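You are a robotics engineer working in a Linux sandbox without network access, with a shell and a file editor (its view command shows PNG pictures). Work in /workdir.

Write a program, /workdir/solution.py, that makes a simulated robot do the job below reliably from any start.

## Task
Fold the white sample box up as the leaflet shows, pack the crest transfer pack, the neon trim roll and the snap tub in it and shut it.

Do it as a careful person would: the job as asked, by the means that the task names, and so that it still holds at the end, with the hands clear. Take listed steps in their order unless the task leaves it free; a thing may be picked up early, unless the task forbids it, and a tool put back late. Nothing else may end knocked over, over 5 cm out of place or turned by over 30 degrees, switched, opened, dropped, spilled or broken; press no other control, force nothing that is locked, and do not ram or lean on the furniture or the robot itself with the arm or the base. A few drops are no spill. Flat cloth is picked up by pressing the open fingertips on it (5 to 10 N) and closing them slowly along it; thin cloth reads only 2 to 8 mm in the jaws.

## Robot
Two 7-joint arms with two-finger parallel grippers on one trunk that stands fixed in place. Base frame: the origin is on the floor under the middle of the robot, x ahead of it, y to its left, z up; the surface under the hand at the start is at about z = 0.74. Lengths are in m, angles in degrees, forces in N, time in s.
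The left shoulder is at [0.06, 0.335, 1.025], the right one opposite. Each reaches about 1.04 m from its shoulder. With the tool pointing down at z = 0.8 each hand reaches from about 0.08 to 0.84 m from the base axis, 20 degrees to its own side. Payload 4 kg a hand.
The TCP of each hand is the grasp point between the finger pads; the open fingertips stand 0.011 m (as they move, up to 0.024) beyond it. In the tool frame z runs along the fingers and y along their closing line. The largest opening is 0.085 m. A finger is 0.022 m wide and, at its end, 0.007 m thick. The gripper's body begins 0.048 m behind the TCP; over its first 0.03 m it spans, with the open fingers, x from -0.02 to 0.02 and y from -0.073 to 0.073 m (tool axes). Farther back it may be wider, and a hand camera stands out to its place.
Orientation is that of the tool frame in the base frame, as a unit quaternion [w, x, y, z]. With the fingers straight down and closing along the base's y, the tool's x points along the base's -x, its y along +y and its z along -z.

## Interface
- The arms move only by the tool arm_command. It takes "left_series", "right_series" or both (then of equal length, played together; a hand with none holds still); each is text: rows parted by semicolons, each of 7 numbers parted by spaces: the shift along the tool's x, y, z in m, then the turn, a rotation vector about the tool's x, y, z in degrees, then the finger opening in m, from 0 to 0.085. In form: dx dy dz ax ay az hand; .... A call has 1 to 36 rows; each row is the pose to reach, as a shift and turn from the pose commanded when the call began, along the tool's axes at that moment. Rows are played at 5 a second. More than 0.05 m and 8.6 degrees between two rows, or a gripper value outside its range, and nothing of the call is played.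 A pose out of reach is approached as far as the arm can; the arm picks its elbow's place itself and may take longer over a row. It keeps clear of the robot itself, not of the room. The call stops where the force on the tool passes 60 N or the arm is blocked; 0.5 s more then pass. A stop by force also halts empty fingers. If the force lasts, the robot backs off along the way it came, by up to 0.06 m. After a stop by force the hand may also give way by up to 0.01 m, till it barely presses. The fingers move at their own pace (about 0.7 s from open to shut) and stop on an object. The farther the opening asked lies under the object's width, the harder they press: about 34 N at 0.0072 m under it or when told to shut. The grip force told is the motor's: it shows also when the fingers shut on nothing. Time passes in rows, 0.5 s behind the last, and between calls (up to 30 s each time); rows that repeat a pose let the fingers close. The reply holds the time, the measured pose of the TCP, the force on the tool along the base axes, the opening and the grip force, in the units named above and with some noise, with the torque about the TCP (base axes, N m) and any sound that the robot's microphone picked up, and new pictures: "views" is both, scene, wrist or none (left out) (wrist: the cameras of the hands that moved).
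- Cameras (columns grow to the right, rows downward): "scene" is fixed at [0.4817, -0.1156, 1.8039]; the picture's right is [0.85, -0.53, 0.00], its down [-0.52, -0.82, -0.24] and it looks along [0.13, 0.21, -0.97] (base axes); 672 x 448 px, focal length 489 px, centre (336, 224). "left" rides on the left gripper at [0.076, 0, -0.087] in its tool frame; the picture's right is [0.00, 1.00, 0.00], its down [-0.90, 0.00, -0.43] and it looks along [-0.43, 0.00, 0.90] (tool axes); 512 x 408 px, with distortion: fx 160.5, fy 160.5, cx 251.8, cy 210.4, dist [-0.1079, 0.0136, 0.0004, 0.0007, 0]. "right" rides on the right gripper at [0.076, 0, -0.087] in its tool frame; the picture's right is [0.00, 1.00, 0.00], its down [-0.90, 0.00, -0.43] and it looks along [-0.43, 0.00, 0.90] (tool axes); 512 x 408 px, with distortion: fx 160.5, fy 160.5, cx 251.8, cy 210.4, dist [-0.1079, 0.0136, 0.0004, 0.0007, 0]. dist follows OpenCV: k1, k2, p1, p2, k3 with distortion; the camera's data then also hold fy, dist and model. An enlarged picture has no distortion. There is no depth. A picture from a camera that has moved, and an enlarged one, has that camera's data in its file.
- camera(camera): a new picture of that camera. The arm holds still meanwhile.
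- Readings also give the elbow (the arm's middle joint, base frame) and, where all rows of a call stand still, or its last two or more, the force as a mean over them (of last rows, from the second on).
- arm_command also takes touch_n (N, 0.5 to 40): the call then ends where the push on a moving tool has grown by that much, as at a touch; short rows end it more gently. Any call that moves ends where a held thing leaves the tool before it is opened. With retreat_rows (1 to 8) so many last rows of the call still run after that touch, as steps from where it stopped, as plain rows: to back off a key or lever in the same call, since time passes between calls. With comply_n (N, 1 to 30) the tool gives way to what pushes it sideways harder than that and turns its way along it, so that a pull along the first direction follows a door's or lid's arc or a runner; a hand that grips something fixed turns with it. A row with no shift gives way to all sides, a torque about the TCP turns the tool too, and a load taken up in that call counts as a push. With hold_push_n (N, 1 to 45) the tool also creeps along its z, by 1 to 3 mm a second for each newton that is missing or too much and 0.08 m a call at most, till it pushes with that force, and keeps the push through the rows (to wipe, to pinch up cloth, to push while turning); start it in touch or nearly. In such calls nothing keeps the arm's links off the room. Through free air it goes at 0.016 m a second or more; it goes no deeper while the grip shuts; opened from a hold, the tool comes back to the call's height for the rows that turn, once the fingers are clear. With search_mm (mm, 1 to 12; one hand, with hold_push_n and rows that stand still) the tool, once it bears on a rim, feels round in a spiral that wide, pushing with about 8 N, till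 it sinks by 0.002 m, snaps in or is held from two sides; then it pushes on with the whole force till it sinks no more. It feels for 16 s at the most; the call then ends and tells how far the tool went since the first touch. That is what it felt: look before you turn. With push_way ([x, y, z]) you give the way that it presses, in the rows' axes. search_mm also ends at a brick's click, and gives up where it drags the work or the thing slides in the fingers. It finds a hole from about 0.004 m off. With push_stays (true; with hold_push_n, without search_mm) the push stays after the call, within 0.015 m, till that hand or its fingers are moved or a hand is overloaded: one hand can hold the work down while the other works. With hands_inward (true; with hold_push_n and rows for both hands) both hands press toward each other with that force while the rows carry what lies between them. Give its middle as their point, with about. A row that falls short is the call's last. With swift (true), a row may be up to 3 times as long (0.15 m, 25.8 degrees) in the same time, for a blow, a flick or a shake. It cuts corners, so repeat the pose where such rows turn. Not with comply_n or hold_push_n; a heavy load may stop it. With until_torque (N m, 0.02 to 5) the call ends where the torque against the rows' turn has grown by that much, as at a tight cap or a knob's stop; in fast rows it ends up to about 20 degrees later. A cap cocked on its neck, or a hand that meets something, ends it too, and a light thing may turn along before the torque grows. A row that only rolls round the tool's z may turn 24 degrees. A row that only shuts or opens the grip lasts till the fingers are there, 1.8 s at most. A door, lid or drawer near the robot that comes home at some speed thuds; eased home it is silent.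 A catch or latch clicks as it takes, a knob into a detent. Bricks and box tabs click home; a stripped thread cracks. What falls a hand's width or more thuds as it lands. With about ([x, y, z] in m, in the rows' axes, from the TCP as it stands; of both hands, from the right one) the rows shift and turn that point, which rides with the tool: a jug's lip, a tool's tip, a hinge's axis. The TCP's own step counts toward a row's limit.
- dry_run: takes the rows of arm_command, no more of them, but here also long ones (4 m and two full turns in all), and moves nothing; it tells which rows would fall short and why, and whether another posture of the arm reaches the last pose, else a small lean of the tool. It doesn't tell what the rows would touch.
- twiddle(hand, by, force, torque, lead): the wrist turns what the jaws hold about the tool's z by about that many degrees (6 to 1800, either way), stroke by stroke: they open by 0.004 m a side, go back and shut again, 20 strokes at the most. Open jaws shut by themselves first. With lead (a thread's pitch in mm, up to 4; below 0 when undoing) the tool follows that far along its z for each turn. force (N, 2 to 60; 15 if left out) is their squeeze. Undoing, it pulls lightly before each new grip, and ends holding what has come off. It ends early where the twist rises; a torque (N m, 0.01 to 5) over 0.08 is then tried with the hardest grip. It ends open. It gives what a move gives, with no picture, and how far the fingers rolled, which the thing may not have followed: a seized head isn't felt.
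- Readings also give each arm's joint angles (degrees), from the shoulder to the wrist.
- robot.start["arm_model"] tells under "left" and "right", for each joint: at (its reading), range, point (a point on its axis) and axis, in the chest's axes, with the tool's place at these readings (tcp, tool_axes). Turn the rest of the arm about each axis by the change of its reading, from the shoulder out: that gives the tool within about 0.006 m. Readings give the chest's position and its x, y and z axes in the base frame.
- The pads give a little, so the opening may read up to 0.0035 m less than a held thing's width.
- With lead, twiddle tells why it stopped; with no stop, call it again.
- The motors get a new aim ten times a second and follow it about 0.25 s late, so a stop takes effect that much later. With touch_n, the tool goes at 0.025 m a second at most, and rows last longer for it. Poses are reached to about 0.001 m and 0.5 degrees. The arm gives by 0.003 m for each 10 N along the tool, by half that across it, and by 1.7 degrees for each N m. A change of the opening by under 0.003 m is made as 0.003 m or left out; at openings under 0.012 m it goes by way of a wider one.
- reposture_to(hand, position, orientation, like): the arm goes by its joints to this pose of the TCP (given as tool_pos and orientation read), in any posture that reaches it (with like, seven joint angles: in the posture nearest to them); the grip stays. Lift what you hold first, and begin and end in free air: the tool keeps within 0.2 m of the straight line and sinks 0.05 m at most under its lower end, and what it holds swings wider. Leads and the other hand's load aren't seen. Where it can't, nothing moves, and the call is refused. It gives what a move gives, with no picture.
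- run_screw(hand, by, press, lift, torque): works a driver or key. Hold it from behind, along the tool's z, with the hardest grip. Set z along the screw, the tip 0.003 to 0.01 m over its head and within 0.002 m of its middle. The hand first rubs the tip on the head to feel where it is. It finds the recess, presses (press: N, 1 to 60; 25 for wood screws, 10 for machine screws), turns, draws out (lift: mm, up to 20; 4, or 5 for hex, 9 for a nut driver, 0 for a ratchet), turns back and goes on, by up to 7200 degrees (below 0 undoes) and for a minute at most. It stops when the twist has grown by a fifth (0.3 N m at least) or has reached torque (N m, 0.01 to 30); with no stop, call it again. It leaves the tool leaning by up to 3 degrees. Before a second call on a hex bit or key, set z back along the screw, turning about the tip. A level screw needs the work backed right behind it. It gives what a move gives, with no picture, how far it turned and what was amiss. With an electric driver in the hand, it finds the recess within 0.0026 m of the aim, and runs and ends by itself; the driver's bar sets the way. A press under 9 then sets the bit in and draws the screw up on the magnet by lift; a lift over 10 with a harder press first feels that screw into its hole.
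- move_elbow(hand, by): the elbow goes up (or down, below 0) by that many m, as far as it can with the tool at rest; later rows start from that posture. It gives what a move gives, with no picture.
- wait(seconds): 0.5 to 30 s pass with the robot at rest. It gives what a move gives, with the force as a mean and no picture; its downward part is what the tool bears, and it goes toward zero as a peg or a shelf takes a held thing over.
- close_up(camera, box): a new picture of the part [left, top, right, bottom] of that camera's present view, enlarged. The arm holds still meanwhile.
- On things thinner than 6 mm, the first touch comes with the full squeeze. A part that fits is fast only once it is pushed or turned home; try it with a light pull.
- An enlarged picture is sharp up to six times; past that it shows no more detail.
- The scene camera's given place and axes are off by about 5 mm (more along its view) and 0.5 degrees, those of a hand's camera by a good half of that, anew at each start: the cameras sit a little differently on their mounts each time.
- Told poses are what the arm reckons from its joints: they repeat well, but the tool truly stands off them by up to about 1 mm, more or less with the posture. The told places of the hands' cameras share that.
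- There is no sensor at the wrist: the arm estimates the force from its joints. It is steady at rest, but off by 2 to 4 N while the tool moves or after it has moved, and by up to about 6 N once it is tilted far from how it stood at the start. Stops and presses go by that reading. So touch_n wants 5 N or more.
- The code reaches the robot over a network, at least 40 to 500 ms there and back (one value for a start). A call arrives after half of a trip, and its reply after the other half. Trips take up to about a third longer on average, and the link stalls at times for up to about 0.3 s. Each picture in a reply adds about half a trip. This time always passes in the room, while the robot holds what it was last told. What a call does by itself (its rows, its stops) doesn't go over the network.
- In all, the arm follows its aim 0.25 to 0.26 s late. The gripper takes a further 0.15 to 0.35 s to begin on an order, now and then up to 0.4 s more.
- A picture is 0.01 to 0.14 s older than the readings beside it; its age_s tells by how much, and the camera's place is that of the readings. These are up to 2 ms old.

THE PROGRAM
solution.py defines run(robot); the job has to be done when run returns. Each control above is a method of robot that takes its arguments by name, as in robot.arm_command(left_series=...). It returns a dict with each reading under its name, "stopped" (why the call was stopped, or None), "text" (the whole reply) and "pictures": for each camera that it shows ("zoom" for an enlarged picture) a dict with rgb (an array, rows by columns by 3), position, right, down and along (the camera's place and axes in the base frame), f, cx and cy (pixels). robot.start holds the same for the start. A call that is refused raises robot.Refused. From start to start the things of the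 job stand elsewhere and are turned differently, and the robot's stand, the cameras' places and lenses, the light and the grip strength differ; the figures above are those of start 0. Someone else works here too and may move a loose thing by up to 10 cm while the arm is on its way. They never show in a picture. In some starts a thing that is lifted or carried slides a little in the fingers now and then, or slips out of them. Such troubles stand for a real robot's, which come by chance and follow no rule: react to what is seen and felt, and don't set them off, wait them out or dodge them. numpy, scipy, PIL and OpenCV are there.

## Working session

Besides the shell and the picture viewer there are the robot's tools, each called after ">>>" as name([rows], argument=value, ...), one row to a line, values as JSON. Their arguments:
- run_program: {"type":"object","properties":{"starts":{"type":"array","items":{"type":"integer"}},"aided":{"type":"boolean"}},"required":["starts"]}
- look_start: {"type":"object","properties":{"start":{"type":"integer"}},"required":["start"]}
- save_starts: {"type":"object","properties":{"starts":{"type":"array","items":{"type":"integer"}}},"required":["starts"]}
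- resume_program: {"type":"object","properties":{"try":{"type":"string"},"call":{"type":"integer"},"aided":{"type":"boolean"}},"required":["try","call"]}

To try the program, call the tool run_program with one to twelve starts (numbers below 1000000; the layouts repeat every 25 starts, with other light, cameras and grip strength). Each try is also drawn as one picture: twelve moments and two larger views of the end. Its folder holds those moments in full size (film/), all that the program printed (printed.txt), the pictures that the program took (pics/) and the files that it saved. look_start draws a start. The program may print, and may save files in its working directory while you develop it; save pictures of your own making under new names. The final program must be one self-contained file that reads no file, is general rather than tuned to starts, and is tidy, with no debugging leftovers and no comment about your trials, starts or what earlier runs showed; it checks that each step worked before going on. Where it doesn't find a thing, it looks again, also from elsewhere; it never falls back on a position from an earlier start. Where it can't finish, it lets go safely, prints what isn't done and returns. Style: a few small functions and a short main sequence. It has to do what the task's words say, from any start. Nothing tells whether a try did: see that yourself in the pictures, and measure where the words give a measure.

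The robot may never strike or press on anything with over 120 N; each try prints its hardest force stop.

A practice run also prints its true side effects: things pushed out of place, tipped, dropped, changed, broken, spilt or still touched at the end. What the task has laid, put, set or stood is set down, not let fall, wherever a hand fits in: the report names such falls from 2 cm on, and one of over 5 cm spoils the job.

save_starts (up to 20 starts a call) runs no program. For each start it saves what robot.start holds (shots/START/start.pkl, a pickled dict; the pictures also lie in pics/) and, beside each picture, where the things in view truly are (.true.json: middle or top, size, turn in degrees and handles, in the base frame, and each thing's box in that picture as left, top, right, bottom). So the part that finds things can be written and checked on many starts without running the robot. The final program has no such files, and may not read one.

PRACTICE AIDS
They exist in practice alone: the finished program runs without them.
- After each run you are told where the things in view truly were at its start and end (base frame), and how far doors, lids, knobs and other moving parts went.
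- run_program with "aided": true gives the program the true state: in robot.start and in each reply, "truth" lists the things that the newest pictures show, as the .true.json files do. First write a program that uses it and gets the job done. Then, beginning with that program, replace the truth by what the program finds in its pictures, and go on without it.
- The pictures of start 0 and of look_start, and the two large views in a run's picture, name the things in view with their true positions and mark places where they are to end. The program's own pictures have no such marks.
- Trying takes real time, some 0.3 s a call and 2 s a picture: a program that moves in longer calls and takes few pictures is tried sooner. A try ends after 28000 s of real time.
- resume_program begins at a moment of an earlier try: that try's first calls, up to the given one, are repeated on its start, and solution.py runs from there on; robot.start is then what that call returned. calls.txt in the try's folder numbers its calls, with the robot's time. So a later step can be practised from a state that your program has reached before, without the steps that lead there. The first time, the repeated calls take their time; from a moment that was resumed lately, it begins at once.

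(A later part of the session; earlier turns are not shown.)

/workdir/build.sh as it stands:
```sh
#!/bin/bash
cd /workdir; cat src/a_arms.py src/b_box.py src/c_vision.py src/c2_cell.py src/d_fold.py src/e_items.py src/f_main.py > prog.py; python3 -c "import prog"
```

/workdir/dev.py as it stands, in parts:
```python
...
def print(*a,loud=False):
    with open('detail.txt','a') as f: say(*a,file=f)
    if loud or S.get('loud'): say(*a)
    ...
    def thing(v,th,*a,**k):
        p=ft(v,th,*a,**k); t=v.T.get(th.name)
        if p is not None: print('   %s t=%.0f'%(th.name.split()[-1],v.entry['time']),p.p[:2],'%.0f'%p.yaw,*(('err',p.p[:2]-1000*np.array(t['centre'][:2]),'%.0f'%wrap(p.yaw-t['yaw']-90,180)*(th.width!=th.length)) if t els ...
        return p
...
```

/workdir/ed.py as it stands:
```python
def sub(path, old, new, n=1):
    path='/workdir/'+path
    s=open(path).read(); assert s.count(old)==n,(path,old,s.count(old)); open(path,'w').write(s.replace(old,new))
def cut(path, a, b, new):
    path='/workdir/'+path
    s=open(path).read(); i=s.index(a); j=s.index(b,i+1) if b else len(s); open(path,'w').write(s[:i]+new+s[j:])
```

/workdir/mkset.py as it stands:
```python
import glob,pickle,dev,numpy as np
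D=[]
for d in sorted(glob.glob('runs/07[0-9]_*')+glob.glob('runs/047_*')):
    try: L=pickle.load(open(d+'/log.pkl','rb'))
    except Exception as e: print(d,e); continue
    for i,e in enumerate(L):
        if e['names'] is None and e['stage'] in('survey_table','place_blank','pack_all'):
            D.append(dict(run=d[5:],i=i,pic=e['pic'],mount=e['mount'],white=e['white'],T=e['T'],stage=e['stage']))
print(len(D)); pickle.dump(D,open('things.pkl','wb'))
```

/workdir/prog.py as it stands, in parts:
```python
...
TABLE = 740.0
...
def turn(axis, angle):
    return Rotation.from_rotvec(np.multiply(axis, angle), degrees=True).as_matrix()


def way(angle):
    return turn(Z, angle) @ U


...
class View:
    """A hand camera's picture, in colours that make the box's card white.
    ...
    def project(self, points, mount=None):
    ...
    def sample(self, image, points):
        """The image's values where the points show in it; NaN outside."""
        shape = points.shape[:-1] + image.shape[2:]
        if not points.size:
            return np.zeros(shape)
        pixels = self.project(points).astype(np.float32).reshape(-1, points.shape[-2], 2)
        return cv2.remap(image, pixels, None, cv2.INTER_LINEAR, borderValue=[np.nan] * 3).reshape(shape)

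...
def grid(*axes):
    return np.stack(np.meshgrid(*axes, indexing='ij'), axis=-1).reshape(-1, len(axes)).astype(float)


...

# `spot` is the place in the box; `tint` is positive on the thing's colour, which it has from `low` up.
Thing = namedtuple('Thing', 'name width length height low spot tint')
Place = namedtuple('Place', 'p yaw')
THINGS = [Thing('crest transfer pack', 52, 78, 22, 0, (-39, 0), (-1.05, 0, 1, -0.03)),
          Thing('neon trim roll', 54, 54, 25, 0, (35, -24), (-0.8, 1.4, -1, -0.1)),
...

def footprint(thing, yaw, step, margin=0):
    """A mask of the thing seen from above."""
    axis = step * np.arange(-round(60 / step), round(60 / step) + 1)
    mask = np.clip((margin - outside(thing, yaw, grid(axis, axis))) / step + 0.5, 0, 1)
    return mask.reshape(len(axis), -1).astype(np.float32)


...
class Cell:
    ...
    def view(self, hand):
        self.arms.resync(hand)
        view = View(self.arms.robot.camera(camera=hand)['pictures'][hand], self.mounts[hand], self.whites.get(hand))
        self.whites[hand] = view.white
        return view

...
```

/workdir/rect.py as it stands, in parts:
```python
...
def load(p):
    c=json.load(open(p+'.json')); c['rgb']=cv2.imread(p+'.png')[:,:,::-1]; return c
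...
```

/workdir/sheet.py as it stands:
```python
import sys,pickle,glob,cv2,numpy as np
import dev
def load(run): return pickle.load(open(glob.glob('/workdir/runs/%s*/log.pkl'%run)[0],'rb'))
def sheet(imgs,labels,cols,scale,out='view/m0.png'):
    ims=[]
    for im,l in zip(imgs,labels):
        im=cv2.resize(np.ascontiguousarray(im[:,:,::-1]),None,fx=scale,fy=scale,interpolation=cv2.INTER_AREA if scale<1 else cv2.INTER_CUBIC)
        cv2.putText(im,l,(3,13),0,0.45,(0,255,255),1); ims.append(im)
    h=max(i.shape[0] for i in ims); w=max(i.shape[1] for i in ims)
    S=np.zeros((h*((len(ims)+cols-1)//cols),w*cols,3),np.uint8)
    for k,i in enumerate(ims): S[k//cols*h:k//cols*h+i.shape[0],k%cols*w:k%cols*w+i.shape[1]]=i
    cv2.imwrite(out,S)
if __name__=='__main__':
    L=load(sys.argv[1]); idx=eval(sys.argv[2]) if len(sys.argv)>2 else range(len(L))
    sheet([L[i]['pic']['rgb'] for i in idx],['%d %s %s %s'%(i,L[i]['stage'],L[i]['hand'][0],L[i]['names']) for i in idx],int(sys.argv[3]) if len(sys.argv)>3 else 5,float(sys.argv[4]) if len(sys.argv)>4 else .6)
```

View /workdir/view/m0.png

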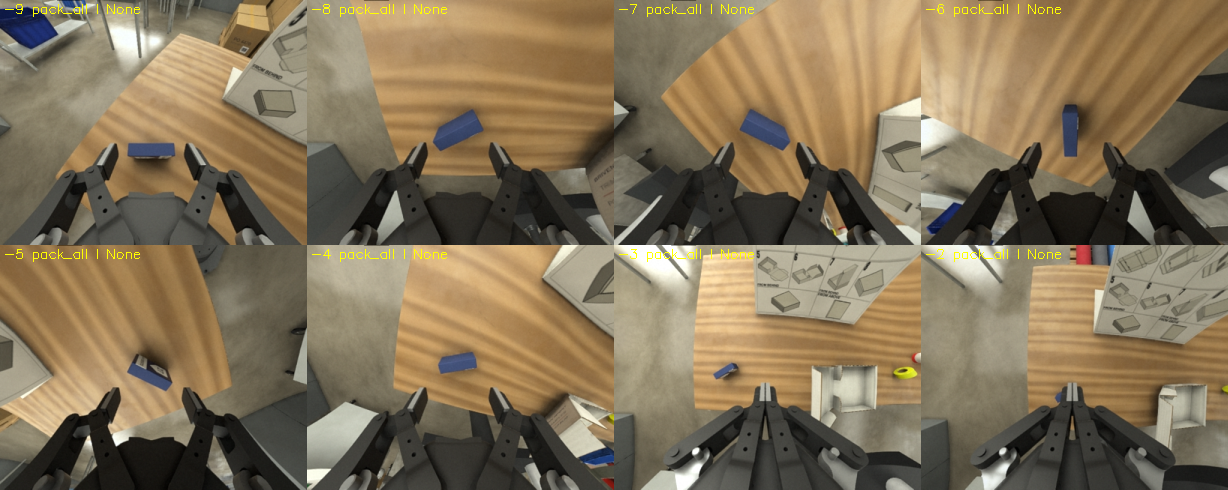

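```bash
cd /workdir && cp -r src src_076 && cp prog.py good_076.py && python3 - <<'EOF'
from ed import *
sub('src/c_vision.py',"""# `spot` is the place in the box; `tint` is positive on the thing's colour, which it has from `low` up.
""","""# `spot` is the place in the box; `tint` is positive on the thing's colour; below `low` it is white.
""")
sub('src/c_vision.py',"""Place = namedtuple('Place', 'p yaw')
""","""# A thing has its length along `yaw`. After a fall it may lie rolled round that line by `tilt`.
Place = namedtuple('Place', 'p yaw tilt', defaults=[0])
""")
cut('src/c_vision.py','def footprint(',None,'''def silhouette(thing, place, heights, eye, step):
    """A mask of the thing's part between two heights, as the eye sees it in a level plane through it."""
    rim = grid((-1, 1), (-1, 1), [0]) if thing.width != thing.length else CIRCLE
    rim = rim * (thing.length / 2, thing.width / 2, 0)
    points = np.concatenate([rim + (z - thing.height / 2) * Z for z in heights])
    points = points @ (turn(Z, place.yaw) @ turn(U, place.tilt)).T
    points[:, 2] += (place.tilt == 90) * (thing.width - thing.height) / 2
    eye = eye - place.p - thing.height / 2 * Z
    points = eye + (points - eye) * eye[2] / (eye[2] - points[:, 2:])
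    half = round(75 / step)
    hull = cv2.convexHull(np.int32(16 * (points[:, 1::-1] / step + half)))
    return cv2.fillConvexPoly(np.zeros([2 * half + 1] * 2, np.float32), hull, 1, shift=4)


def thing_colours(view, thing, points, step):
    """Where the points show the thing's own colour, with its label filled in, where white and where wood."""
    tinted = np.clip((view.colours @ thing.tint[:3] + thing.tint[3]) / 0.03, 0, 1).astype(np.float32)
    tinted[binary_fill_holes(tinted > 0.5)] = 1
    bright = np.clip(view.colours.min(axis=2) / 0.1 - 3, 0, 1)
    tinted, bright, wood = (np.nan_to_num(view.sample(image, points)) for image in (tinted, bright, view.wood))
    label = cv2.getStructuringElement(cv2.MORPH_ELLIPSE, [2 * round(15 / step) + 1] * 2)
    tinted = cv2.morphologyEx(tinted, cv2.MORPH_CLOSE, label)
    return tinted, (1 - tinted) * (1 - wood) * bright, (1 - tinted) * wood


def match_thing(view, thing, middle, span, step, postures, eye):
    """The place and posture in which the thing covers most of its colours and least wood, with none of them round it."""
    axes = [np.arange(-half, half + step / 2, step) for half in span]
    points = (middle + grid(*axes, [0])).reshape(len(axes[0]), -1, 3)
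    tinted, white, wood = thing_colours(view, thing, points + thing.height / 2 * Z, step)
    fits = []
    for yaw, tilt in postures:
        place = Place(middle, yaw, tilt)
        top, whole = (silhouette(thing, place, (z, thing.height), eye, step) for z in (thing.low, 0))
        if thing.low and (eye - middle) @ turn(Z, yaw) @ turn(U, tilt) @ Z < 0:
            top = top * (1 - silhouette(thing, place, (0, thing.low), eye, step))
        distance = step * cv2.distanceTransform(np.uint8(whole == 0), cv2.DIST_L2, 5)
        ring = np.float32((distance > RING[0]) & (distance < RING[1]))
        score = sum(cv2.filter2D(colour, -1, part - ring * part.sum() / ring.sum())
                    for colour, part in ((tinted, top), (white, whole - top)))
        score = (score - cv2.filter2D(wood, -1, whole)) / whole.sum()
        fits.append((score.max(), place._replace(p=points.reshape(-1, 3)[score.argmax()])))
    return max(fits, key=lambda fit: fit[0])


def postures(thing, yaws):
    """The ways in which a thing can lie that look different."""
    return [(yaw, tilt) for tilt in (0, 90, 180)[:3 if thing.low else 2]
            for yaw in (yaws if tilt == 90 or thing.width != thing.length else [0])]


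def find_thing(view, thing, floor=0):
    """Where and how the thing lies on the table, or `floor` above it; None if it is not to be seen."""
    middle, ways = np.array([680, 0, TABLE + floor]), postures(thing, range(0, 360, 20))
    _, place = match_thing(view, thing, middle, (260, 720), 4, ways, middle + 1e5 * Z)
    _, place = match_thing(view, thing, place.p, (90, 90), 1.5, ways, view.eye)
    ways = [(yaw, tilt) for yaw, tilt in postures(thing, place.yaw + np.arange(-15, 16, 1.5)) if tilt == place.tilt]
    score, place = match_thing(view, thing, place.p, (75, 75), 0.7, ways, view.eye)
    return place if score > 0.45 else None


CIRCLE = np.array([way(angle) for angle in range(0, 360, 15)])
RING = (2, 10)
''')
EOF
./build.sh; python3 - <<'EOF'
import glob,pickle,dev,numpy as np
D=pickle.load(open('things.pkl','rb')); D=[e for e in D if e['run'][:3]<'078']
def T(n,c,tilt,yaw): return {n:dict(centre=[c[0]/1000,c[1]/1000,.75],tilt=tilt,yaw=yaw)}
for r in ('078','079','081'):
    for i,e in enumerate(pickle.load(open('runs/%s_start32/log.pkl'%r,'rb'))):
        t=e['T']
        if not t: t={**T('neon trim roll',(613,-320),90,-50),**T('snap tub',(683,-435),180,0),**(T('crest transfer pack',(701,414),0,136) if r<'081' else T('crest transfer pack',(540,440),0,180) if i==0 else T('crest transfer pack',(620,440),90,210))}
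        D.append(dict(run=r,i=i,pic=e['pic'],mount=e['mount'],white=e['white'],T=t,stage=e['stage']))
pickle.dump(D,open('things.pkl','wb'))
EOF
cat > vt_post.py <<'EOF'
import sys,time,pickle,importlib,dev,numpy as np,cv2
from multiprocessing import Pool
cv2.setNumThreads(1)
M=importlib.import_module(sys.argv[1]); D=pickle.load(open('things.pkl','rb'))
if len(sys.argv)>2: D=[e for e in D if eval(sys.argv[2])]
SC=[]; mt=M.match_thing
def m2(*a): r=mt(*a); SC.append(r); return r
M.match_thing=m2
def one(k):
    e=D[k]; v=M.View(e['pic'],e['mount'],e['white']); out=[]
    for th in M.THINGS:
        t=e['T'].get(th.name)
        if not t: continue
        c=1000*np.array(t['centre']); inbox=bool(t['tilt'] in(0,180) and c[2]-th.height/2>742)
        t0=time.process_time(); ok=M.find_thing(v,th,3*inbox) is not None; s,p=SC[-1]
        px=v.project(c[None])[0]; vis=bool(np.isfinite(v.sample(v.whiteness,c[None,None]+0.)).all())
        out.append(dict(run=e['run'],i=e['i'],th=th.name.split()[-1],ok=ok,s=float(s),err=p.p[:2]-c[:2],tilt=getattr(p,'tilt',0),ttilt=t['tilt'],yaw=p.yaw,tyaw=t['yaw'],d=np.linalg.norm(v.eye-c),inbox=inbox,vis=vis,t=time.process_time()-t0,stage=e['stage']))
    return out
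with Pool(2) as p: R=sum(p.map(one,range(len(D))),[])
pickle.dump(R,open('res_%s.pkl'%sys.argv[1],'wb'))
EOF
cat > vt_rep.py <<'EOF'
import sys,pickle,numpy as np
R=pickle.load(open('res_%s.pkl'%sys.argv[1],'rb')); E=lambda r:np.linalg.norm(r['err'])
print('time %.2f'%np.mean([r['t'] for r in R]))
for th in('pack','roll','tub'):
    U=[r for r in R if r['th']==th and (r['ttilt']<20 or th=='roll' and r['ttilt']>160)]
    for name,f in(('near',lambda r:r['d']<260 and not r['inbox']),('box',lambda r:r['d']<260 and r['inbox']),('mid',lambda r:260<=r['d']<560),('far',lambda r:r['d']>=560)):
        S=[r for r in U if f(r)]; G=[r for r in S if r['ok'] and E(r)<40]
        if not S: continue
        e=[E(r) for r in G] or [0]; s=[r['s'] for r in G] or [0]
        y=[abs((r['yaw']-r['tyaw'])%180-90) for r in G] or [0]
        print(th,name,'%d/%d'%(len(G),len(S)),'err %.1f %.1f %.1f'%(np.median(e),np.percentile(e,90),max(e)),'s %.2f %.2f'%(min(s),np.median(s)),'wrongtilt',sum(r['tilt']!=0 for r in G),'yaw %.1f'%max(y) if th=='pack' else '')
    F=sorted([r for r in R if r['th']==th and E(r)>40],key=lambda r:-r['s'])[:3]
    print('  false',[(r['run'],r['i'],round(r['s'],2),r['tilt'],int(r['ok'])) for r in F])
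    print('  fallen',' '.join('%s:%d(%d,%.2f,%.0f,t%d,y%.0f)'%(r['run'][1:3],r['i'],r['d'],r['s'],E(r),r['tilt'],r['yaw']) for r in R if r['th']==th and not(r['ttilt']<20 or th=='roll' and r['ttilt']>160) and r['d']<500))
EOF
time python3 vt_post.py good_076; python3 vt_rep.py good_076 | grep -v fallen
```

```text
Still running in the background as job /tmp/bash_jobs.1000/e15d749d4bc3 (pid 4150).
```

```bash
cd /workdir && time python3 vt_post.py prog; python3 vt_rep.py prog
```

```text
Still running in the background as job /tmp/bash_jobs.1000/8b079abbabc2 (pid 4186).
```

```bash
cd /workdir && ps aux | grep vt_post | cut -c1-140; free -m; cat /tmp/bash_jobs.1000/e15d749d4bc3/std*
```

```text
agent     4230  0.0  0.0   4320  2676 ?        S    11:02   0:00 grep vt_post
               total        used        free      shared  buff/cache   available
Mem:            3984        1912        2126          13         139        2072
Swap:              0           0           0
```

```bash
cd /workdir && kill -- -$(cat /tmp/bash_jobs.1000/e15d749d4bc3/pid) -$(cat /tmp/bash_jobs.1000/8b079abbabc2/pid); sleep 1; sed -i 's/^with Pool(2) as p: R=.*/R=sum(map(one,range(len(D))),[])/' vt_post.py; export OMP_NUM_THREADS=1 OPENBLAS_NUM_THREADS=1; time timeout 300 python3 vt_post.py prog "e['run']=='079'"; python3 vt_rep.py prog; time timeout 200 python3 vt_post.py good_076 "e['run']=='079'"; python3 vt_rep.py good_076 | head -1
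```

```text
time 0.55
pack near 2/2 err 0.7 0.9 1.0 s 0.87 0.87 wrongtilt 0 yaw 0.0
pack far 2/8 err 5.0 6.3 6.6 s 0.57 0.71 wrongtilt 0 yaw 43.0
  false [('079', 3, 0.6, 90, 1), ('079', 6, 0.0, 90, 0), ('079', 0, 0.0, 0, 0)]
  fallen 
  false [('079', 8, 0.76, 0, 1), ('079', 9, 0.23, 90, 0)]
  fallen 79:0(246,0.49,3,t90,y137) 79:1(201,0.91,2,t90,y134) 79:2(267,0.92,3,t90,y124) 79:3(259,0.69,3,t90,y100) 79:4(276,0.91,1,t90,y136) 79:5(360,0.91,1,t90,y131) 79:6(383,0.91,2,t90,y128) 79:7(410,0.89,1,t90,y128)
  false [('079', 8, 0.48, 90, 1), ('079', 9, 0.47, 90, 1)]
  fallen 79:0(179,0.80,6,t180,y0) 79:1(180,0.82,5,t180,y0) 79:2(181,0.78,5,t180,y0) 79:3(197,0.77,6,t180,y0) 79:4(233,0.83,5,t180,y0) 79:5(389,0.73,6,t180,y0) 79:6(360,0.80,6,t180,y0) 79:7(487,0.77,6,t180,y0)
time 0.12
real	0m19.060s
user	0m17.207s
sys	0m0.555s

real	0m4.676s
user	0m4.111s
sys	0m0.219s
```

```bash
cd /workdir && export OMP_NUM_THREADS=1 OPENBLAS_NUM_THREADS=1; F="e['run'][:3]>='074'"; (python3 vt_post.py good_076 "$F" &  timeout 560 python3 vt_post.py prog "$F"; wait); python3 vt_rep.py good_076 | grep -v fallen; python3 vt_rep.py prog
```

```text
time 0.11
pack near 66/66 err 0.7 1.2 1.8 s 0.77 0.93 wrongtilt 0 yaw 1.5
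pack box 54/54 err 2.1 10.5 11.7 s 0.54 0.93 wrongtilt 0 yaw 79.5
pack mid 55/109 err 7.9 30.7 38.1 s 0.46 0.70 wrongtilt 0 yaw 68.5
pack far 25/78 err 4.9 18.4 32.5 s 0.47 0.74 wrongtilt 0 yaw 53.0
  false [('076_start34', 9, 0.8, 0, 1), ('076_start34', 8, 0.78, 0, 1), ('078', 19, 0.71, 0, 1)]
roll near 61/65 err 1.0 2.2 2.8 s 0.57 0.99 wrongtilt 0 
roll box 35/35 err 1.6 3.6 4.5 s 0.91 0.94 wrongtilt 0 
roll mid 34/92 err 3.4 9.6 19.4 s 0.45 0.94 wrongtilt 0 
roll far 22/84 err 5.0 12.2 12.6 s 0.50 0.93 wrongtilt 0 
  false [('079', 8, 0.77, 0, 1), ('074_start40', 38, 0.37, 0, 0), ('074_start29', 33, 0.36, 0, 0)]
tub near 99/104 err 0.9 2.1 6.1 s 0.45 1.00 wrongtilt 0 
tub box 17/17 err 0.6 1.0 1.7 s 0.99 1.00 wrongtilt 0 
tub mid 26/72 err 2.1 5.0 5.8 s 0.82 1.00 wrongtilt 0 
tub far 24/81 err 5.9 9.9 15.5 s 0.72 1.00 wrongtilt 0 
  false [('078', 10, 0.62, 0, 1), ('081', 3, 0.6, 0, 1), ('078', 19, 0.6, 0, 1)]
time 0.52
pack near 66/66 err 0.7 1.3 2.1 s 0.60 0.85 wrongtilt 0 yaw 2.0
pack box 53/54 err 1.4 2.8 14.1 s 0.51 0.86 wrongtilt 0 yaw 64.5
pack mid 33/109 err 3.6 14.5 27.8 s 0.45 0.67 wrongtilt 9 yaw 61.5
pack far 27/78 err 6.5 20.8 34.1 s 0.47 0.58 wrongtilt 2 yaw 43.0
  false [('074_start41', 8, 0.66, 0, 1), ('076_start34', 8, 0.65, 0, 1), ('079', 3, 0.6, 90, 1)]
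  fallen 81:1(203,0.76,4,t90,y120) 81:2(183,0.93,2,t90,y122) 81:3(183,0.92,3,t90,y118) 81:4(183,0.87,3,t90,y120) 81:5(199,0.50,4,t90,y117) 81:6(236,0.90,2,t90,y120) 81:7(389,0.61,4,t90,y116) 81:8(373,0.23,5,t90,y126) 81:9(481,0.47,10,t90,y111)
roll near 60/65 err 0.9 1.7 2.4 s 0.86 0.97 wrongtilt 0 
roll box 35/35 err 1.5 6.7 7.4 s 0.74 0.80 wrongtilt 0 
roll mid 31/92 err 3.2 8.8 13.6 s 0.51 0.89 wrongtilt 6 
roll far 22/84 err 5.5 12.3 32.3 s 0.51 0.90 wrongtilt 1 
  false [('079', 8, 0.76, 0, 1), ('079', 9, 0.23, 90, 0), ('074_start43', 35, 0.11, 0, 0)]
  fallen 78:0(189,0.88,2,t90,y131) 78:1(164,0.96,2,t90,y131) 78:2(164,0.97,2,t90,y129) 78:3(165,0.93,1,t90,y128) 78:4(181,0.84,2,t90,y128) 78:5(218,0.94,1,t90,y132) 78:6(344,0.93,2,t90,y131) 78:7(368,0.92,2,t90,y128) 78:8(396,0.92,1,t90,y128) 78:9(245,0.96,1,t90,y132) 78:10(240,0.92,2,t90,y124) 78:11(236,0.33,3,t90,y137) 78:12(188,0.98,1,t90,y134) 78:13(255,0.93,2,t90,y126) 78:14(244,0.67,2,t90,y106) 78:15(263,0.88,1,t90,y134) 78:16(344,0.93,2,t90,y132) 78:17(369,0.90,2,t90,y128) 78:18(396,0.89,1,t90,y128) 78:19(247,0.90,3,t90,y124) 79:0(246,0.49,3,t90,y137) 79:1(201,0.91,2,t90,y134) 79:2(267,0.92,3,t90,y124) 79:3(259,0.69,3,t90,y100) 79:4(276,0.91,1,t90,y136) 79:5(360,0.91,1,t90,y131) 79:6(383,0.91,2,t90,y128) 79:7(410,0.89,1,t90,y128)
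tub near 97/104 err 0.9 2.1 2.7 s 0.46 0.88 wrongtilt 0 
tub box 17/17 err 0.7 1.5 1.7 s 0.79 0.82 wrongtilt 0 
tub mid 26/72 err 2.4 4.7 5.7 s 0.65 0.79 wrongtilt 0 
tub far 16/81 err 4.8 8.4 12.8 s 0.66 0.74 wrongtilt 0 
  false [('074_start33', 38, 0.85, 90, 1), ('076_start30', 33, 0.7, 90, 1), ('076_start30', 31, 0.69, 90, 1)]
  fallen 77:15(234,0.77,2,t90,y328) 77:17(355,0.44,225,t90,y168) 77:18(385,0.57,112,t180,y0) 77:19(401,0.76,2,t90,y318) 77:20(420,0.56,6,t90,y246) 78:10(189,0.85,1,t90,y350) 78:11(168,0.84,2,t90,y-10) 78:12(167,0.80,1,t90,y-9) 78:13(168,0.81,1,t90,y349) 78:14(184,0.82,1,t90,y-14) 78:15(221,0.80,1,t90,y-8) 78:16(374,0.79,2,t90,y346) 78:17(346,0.70,3,t90,y-10) 78:18(474,0.77,2,t90,y340) 78:19(196,0.91,5,t180,y0) 79:0(179,0.80,6,t180,y0) 79:1(180,0.82,5,t180,y0) 79:2(181,0.78,5,t180,y0) 79:3(197,0.77,6,t180,y0) 79:4(233,0.83,5,t180,y0) 79:5(389,0.73,6,t180,y0) 79:6(360,0.80,6,t180,y0) 79:7(487,0.77,6,t180,y0)
```

```bash
cd /workdir && cat > vt_show.py <<'EOF'
import sys,pickle,dev,numpy as np,cv2
from prog import *
from sheet import sheet
R=pickle.load(open('res_%s.pkl'%sys.argv[1],'rb')); E=lambda r:np.linalg.norm(r['err'])
D={(e['run'],e['i']):e for e in pickle.load(open('things.pkl','rb'))}
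F=sorted([r for r in R if eval(sys.argv[2])],key=lambda r:-r['s'])[:int(sys.argv[3])]
ims=[];ls=[]
for r in F:
    e=D[r['run'],r['i']]; v=View(e['pic'],e['mount'],e['white']); t=[t for k,t in e['T'].items() if k.endswith(r['th'])][0]; c=1000*np.array(t['centre'])
    im=e['pic']['rgb'].copy()
    for q,col in((c+[*r['err'],0],(255,0,255)),(c,(0,255,0))): cv2.circle(im,tuple(int(x) for x in v.project(q[None])[0].clip(-999,999)),22,col,2)
    ims.append(im); ls.append('%s %d %s %.2f t%d'%(r['run'],r['i'],r['th'],r['s'],r['tilt']))
sheet(ims,ls,4,.65)
EOF
python3 vt_show.py prog "E(r)>40 and r['s']>.5" 16
```

```text
(no output)
```

View /workdir/view/m0.png

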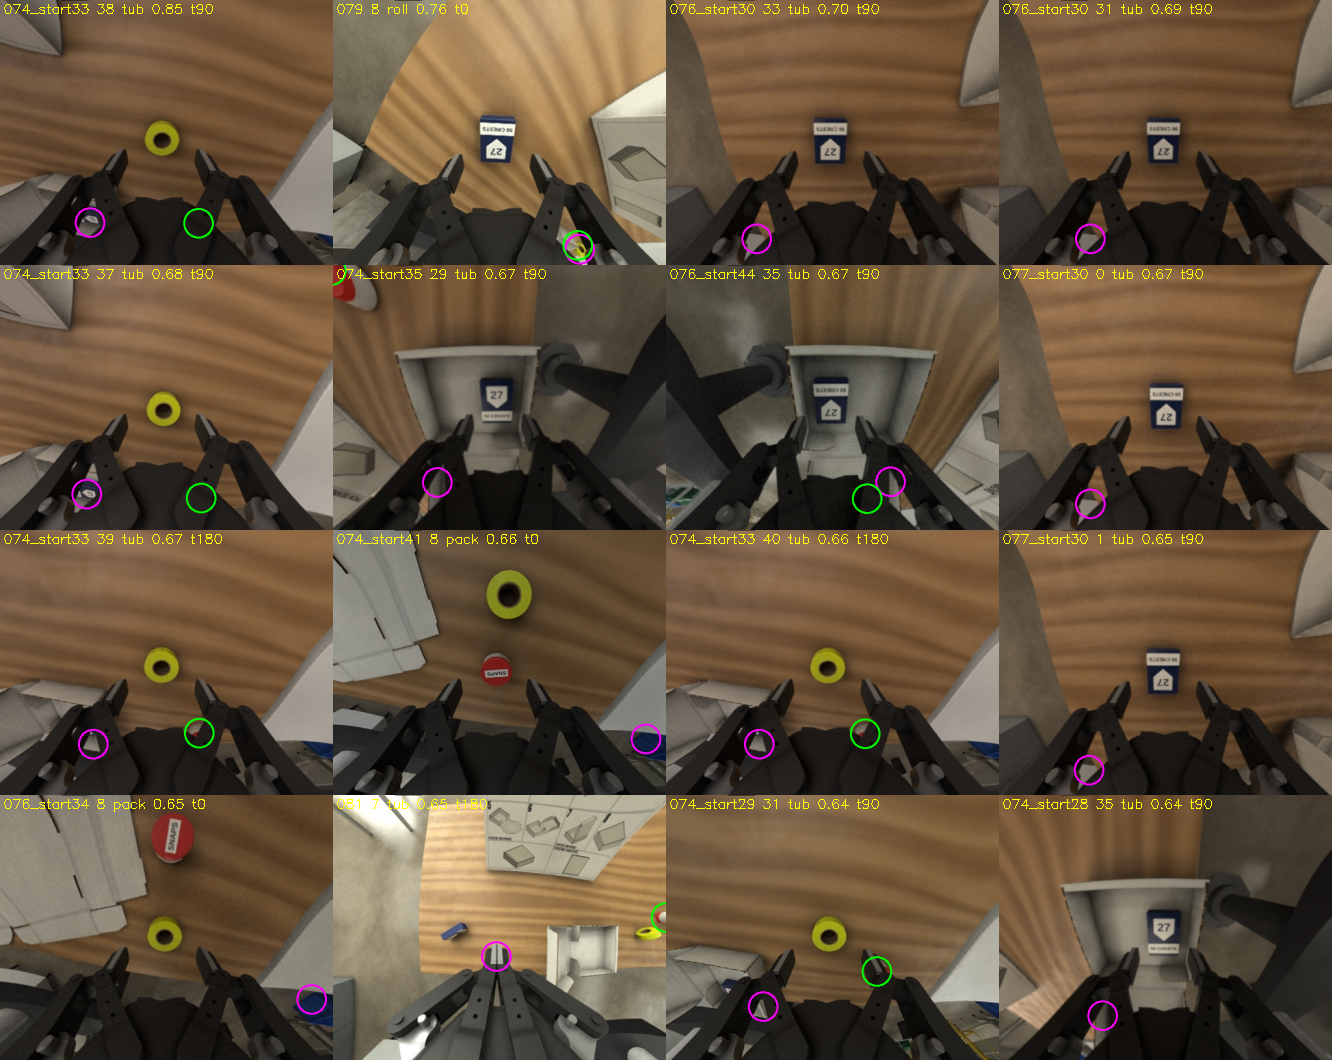

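```bash
cd /workdir && python3 - <<'EOF'
from ed import *
sub('src/c_vision.py',"""        score = sum(cv2.filter2D(colour, -1, part - ring * part.sum() / ring.sum())
                    for colour, part in ((tinted, top), (white, whole - top)))
        score = (score - cv2.filter2D(wood, -1, whole)) / whole.sum()
""","""        ring, body = ring / ring.sum(), whole - top
        weights = (tinted, top - top.sum() * ring), (white, body), (wood, body.sum() * ring - whole)
        score = (sum(cv2.filter2D(colour, -1, weight) for colour, weight in weights) - body.sum()) / whole.sum()
""")
cut('src/c_vision.py','def postures(','CIRCLE =','''def postures(thing, yaws, tilts):
    """The ways of lying that look different."""
    return [(yaw, tilt) for tilt in tilts if tilt < 180 or thing.low
            for yaw in (yaws if tilt == 90 or thing.width != thing.length else [0])]


def find_thing(view, thing, fallen=False, floor=0):
    """Where and how the thing lies on the table, or `floor` above it; None if it is not to be seen."""
    middle = np.array([680, 0, TABLE + floor])
    ways = postures(thing, range(0, 360 if thing.low else 180, 15), (0, 90, 180) if fallen else [0])
    _, place = match_thing(view, thing, middle, (260, 720), 4, ways, middle + 1e5 * Z)
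    _, place = match_thing(view, thing, place.p, (90, 90), 1.5, ways, view.eye)
    ways = postures(thing, place.yaw + np.arange(-12, 13, 1.5), [place.tilt])
    score, place = match_thing(view, thing, place.p, (75, 75), 0.7, ways, view.eye)
    return place if score > 0.45 else None


''')
s=open('vt_post.py').read()
s=s.replace("M.find_thing(v,th,3*inbox)","M.find_thing(v,th,floor=3*inbox,**K)").replace("SC=[];","K={'fallen':True} if sys.argv[1].endswith('f') else {}\nSC=[];")
open('vt_post.py','w').write(s)
EOF
./build.sh; cp prog.py progf.py; export OMP_NUM_THREADS=1 OPENBLAS_NUM_THREADS=1; F="e['run'][:3]>='074'"; (python3 vt_post.py prog "$F" &  timeout 560 python3 vt_post.py progf "$F"; wait); python3 vt_rep.py prog | grep -v fallen; python3 vt_rep.py progf | cut -c1-900 | tail -8
```

```text
time 0.30
pack near 66/66 err 0.7 1.2 2.0 s 0.60 0.85 wrongtilt 0 yaw 3.0
pack box 53/54 err 1.4 3.0 17.6 s 0.51 0.86 wrongtilt 0 yaw 68.0
pack mid 31/109 err 3.3 6.2 30.0 s 0.45 0.67 wrongtilt 0 yaw 8.5
pack far 26/78 err 5.1 20.5 33.2 s 0.47 0.58 wrongtilt 0 yaw 56.0
  false [('076_start34', 8, 0.65, 0, 1), ('081', 1, 0.4, 0, 0), ('079', 3, 0.38, 0, 0)]
roll near 60/65 err 0.9 1.7 2.4 s 0.86 0.97 wrongtilt 0 
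roll box 35/35 err 1.5 6.7 7.4 s 0.74 0.80 wrongtilt 0 
roll mid 30/92 err 2.8 5.7 8.2 s 0.52 0.90 wrongtilt 0 
roll far 21/84 err 5.4 12.0 32.3 s 0.70 0.90 wrongtilt 0 
  false [('079', 8, 0.76, 0, 1), ('074_start43', 35, 0.11, 0, 0), ('074_start27', 34, 0.09, 0, 0)]
tub near 96/104 err 0.9 2.1 3.2 s 0.76 0.88 wrongtilt 0 
tub box 17/17 err 0.6 1.5 1.7 s 0.72 0.75 wrongtilt 0 
tub mid 26/72 err 2.4 4.7 5.7 s 0.58 0.79 wrongtilt 0 
tub far 21/81 err 5.1 8.9 12.8 s 0.59 0.73 wrongtilt 0 
  false [('074_start26', 27, 0.33, 0, 0), ('074_start33', 32, 0.12, 0, 0), ('078', 19, 0.1, 0, 0)]Traceback (most recent call last):
  File "/workdir/vt_rep.py", line 2, in <module>
    R=pickle.load(open('res_%s.pkl'%sys.argv[1],'rb')); E=lambda r:np.linalg.norm(r['err'])
                  ~~~~^^^^^^^^^^^^^^^^^^^^^^^^^^^^^^^
FileNotFoundError: [Errno 2] No such file or directory: 'res_progf.pkl'
```

```bash
cd /workdir && export OMP_NUM_THREADS=1 OPENBLAS_NUM_THREADS=1; cat > vt_surv.py <<'EOF'
import pickle,numpy as np
for n in('good_076','prog'):
    R=pickle.load(open('res_%s.pkl'%n,'rb')); E=lambda r:np.linalg.norm(r['err'])
    for th,i in(('pack',0),('roll',1),('tub',1)):
        S=[r for r in R if r['th']==th and r['i']==i]
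        print(n,th,'%d/%d'%(sum(r['ok'] for r in S),len(S)),'low',sorted(round(r['s'],2) for r in S)[:8],'maxerr %.0f'%max(E(r) for r in S if r['ok']),'other hand',[round(E(r)) for r in R if r['th']==th and r['i']!=i and r['ok']])
EOF
F="e['stage']=='survey_table'"; python3 vt_post.py prog "$F"; python3 vt_post.py good_076 "$F"; python3 vt_surv.py;  time timeout 400 python3 vt_post.py progf "e['run'][:3]>='076'";  python3 vt_rep.py progf | cut -c1-700
```

```text
good_076 pack 32/32 low [0.62, 0.7, 0.71, 0.72, 0.73, 0.73, 0.74, 0.74] maxerr 8 other hand [7, 13, 7, 5, 1, 2, 7, 5, 4, 9, 8, 5, 7, 5, 6, 3, 19, 5, 7, 2, 6, 18, 4, 7, 10, 12, 4, 8, 9, 1, 5, 3]
good_076 roll 32/32 low [0.56, 0.57, 0.67, 0.69, 0.73, 0.83, 0.9, 0.92] maxerr 7 other hand [1, 4, 4, 8, 14, 12, 11, 22, 3, 7, 2, 2, 4, 7, 4, 5, 12, 9, 12, 6, 8, 6, 12, 5, 3, 5, 6, 13, 1, 2, 8]
good_076 tub 31/32 low [0.2, 0.48, 0.85, 0.93, 0.93, 0.93, 0.99, 0.99] maxerr 9 other hand [2, 3, 3, 6, 17, 8, 10, 16, 4, 5, 0, 4, 9, 5, 9, 10, 7, 6, 4, 7, 5, 8, 7, 4, 3, 7, 1, 5, 6, 2]
prog pack 32/32 low [0.45, 0.53, 0.54, 0.54, 0.56, 0.57, 0.57, 0.58] maxerr 7 other hand [5, 13, 7, 4, 1, 3, 5, 5, 4, 9, 7, 4, 5, 3, 20, 4, 7, 2, 6, 17, 3, 11, 11, 12, 4, 9, 7, 2, 5, 3]
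prog roll 30/32 low [0.35, 0.38, 0.51, 0.52, 0.57, 0.71, 0.8, 0.86] maxerr 7 other hand [1, 4, 4, 8, 15, 12, 10, 21, 3, 7, 2, 2, 3, 6, 4, 5, 12, 9, 11, 6, 8, 6, 5, 3, 4, 6, 12, 1, 2, 8]
prog tub 30/32 low [0.0, 0.25, 0.56, 0.67, 0.72, 0.76, 0.77, 0.77] maxerr 9 other hand [1, 5, 4, 7, 14, 10, 14, 20, 2, 8, 1, 4, 6, 3, 7, 13, 8, 9, 5, 9, 7, 7, 5, 2, 5, 6, 2, 3, 8, 4]
time 0.49
pack near 34/34 err 0.6 1.0 2.0 s 0.82 0.85 wrongtilt 0 yaw 2.0
pack box 20/20 err 1.2 2.6 3.1 s 0.51 0.86 wrongtilt 0 yaw 8.0
pack mid 20/47 err 3.0 10.4 25.3 s 0.46 0.70 wrongtilt 3 yaw 14.5
pack far 15/52 err 4.9 10.3 34.1 s 0.50 0.58 wrongtilt 4 yaw 77.0
  false [('076_start34', 8, 0.65, 0, 1), ('079', 3, 0.58, 90, 1), ('078', 14, 0.47, 90, 1)]
  fallen 81:1(203,0.76,4,t90,y120) 81:2(183,0.93,2,t90,y122) 81:3(183,0.92,3,t90,y118) 81:4(183,0.87,3,t90,y120) 81:5(199,0.50,4,t90,y117) 81:6(236,0.90,2,t90,y120) 81:7(389,0.61,4,t90,y116) 81:8(373,0.23,5,t90,y124) 81:9(481,0.46,10,t90,y111)
roll near 26/26 err 0.9 1.4 2.4 s 0.86 0.97 wrongtilt 0 
roll box 13/13 err 5.4 6.7 6.9 s 0.74 0.80 wrongtilt 0 
roll mid 19/42 err 3.3 9.1 13.9 s 0.51 0.81 wrongtilt 7 
roll far 9/41 err 4.4 13.9 20.1 s 0.51 0.89 wrongtilt 1 
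  false [('079', 8, 0.51, 90, 1), ('079', 9, 0.22, 90, 0), ('076_start38', 41, 0.04, 90, 0)]
  fallen 78:0(189,0.88,2,t90,y129) 78:1(164,0.96,2,t90,y132) 78:2(164,0.97,2,t90,y129) 78:3(165,0.92,1,t90,y128) 78:4(181,0.84,2,t90,y128) 78:5(218,0.94,2,t90,y132) 78:6(344,0.93,2,t90,y130) 78:7(368,0.92,2,t90,y128) 78:8(396,0.92,1,t90,y128) 78:9(245,0.95,2,t90,y134) 78:10(240,0.92,2,t90,y124) 78:11(236,0.32,2,t90,y135) 78:12(188,0.95,2,t90,y134) 78:13(255,0.93,2,t90,y126) 78:14(244,0.69,1,t90,y104) 78:15(263,0.88,1,t90,y135) 78:16(344,0.94,1,t90,y129) 78:17(369,0.90,2,t90,y128) 78:18(396,0.89,1,t90,y128) 78:19(247,0.90,3,t90,y124) 79:0(246,0.49,2,t90,y138) 79:1(201,0.93,1,t90,y134) 79:2(267,0.92,3,t90,y124) 79:3(259,0.69,3,t90,y100) 79:4(276,0.91,1,t90,y135) 79:5(360,0.92,1,t90,y129) 79:6(
tub near 44/48 err 0.9 1.6 2.3 s 0.76 0.88 wrongtilt 0 
tub box 6/6 err 0.5 1.3 1.6 s 0.73 0.74 wrongtilt 0 
tub mid 13/27 err 2.1 2.9 4.8 s 0.58 0.79 wrongtilt 0 
tub far 8/40 err 3.4 7.0 8.3 s 0.64 0.72 wrongtilt 0 
  false [('077_start30', 13, 0.4, 90, 0), ('076_start30', 32, 0.4, 90, 0), ('077_start30', 2, 0.4, 90, 0)]
  fallen 77:15(234,0.77,2,t90,y327) 77:17(355,0.31,299,t90,y267) 77:18(385,0.33,296,t90,y268) 77:19(401,0.75,3,t90,y324) 77:20(420,0.33,515,t90,y184) 78:10(189,0.84,1,t90,y350) 78:11(168,0.84,1,t90,y350) 78:12(167,0.81,1,t90,y-9) 78:13(168,0.81,1,t90,y348) 78:14(184,0.82,1,t90,y346) 78:15(221,0.80,1,t90,y350) 78:16(374,0.78,2,t90,y350) 78:17(346,0.67,2,t90,y350) 78:18(474,0.76,2,t90,y340) 78:19(196,0.91,5,t180,y0) 79:0(179,0.80,6,t180,y0) 79:1(180,0.82,5,t180,y0) 79:2(181,0.78,5,t180,y0) 79:3(197,0.77,6,t180,y0) 79:4(233,0.83,5,t180,y0) 79:5(389,0.74,6,t180,y0) 79:6(360,0.80,6,t180,y0) 79:7(487,0.76,6,t180,y0)
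real	4m0.910s
user	3m57.816s
sys	0m0.711s
```

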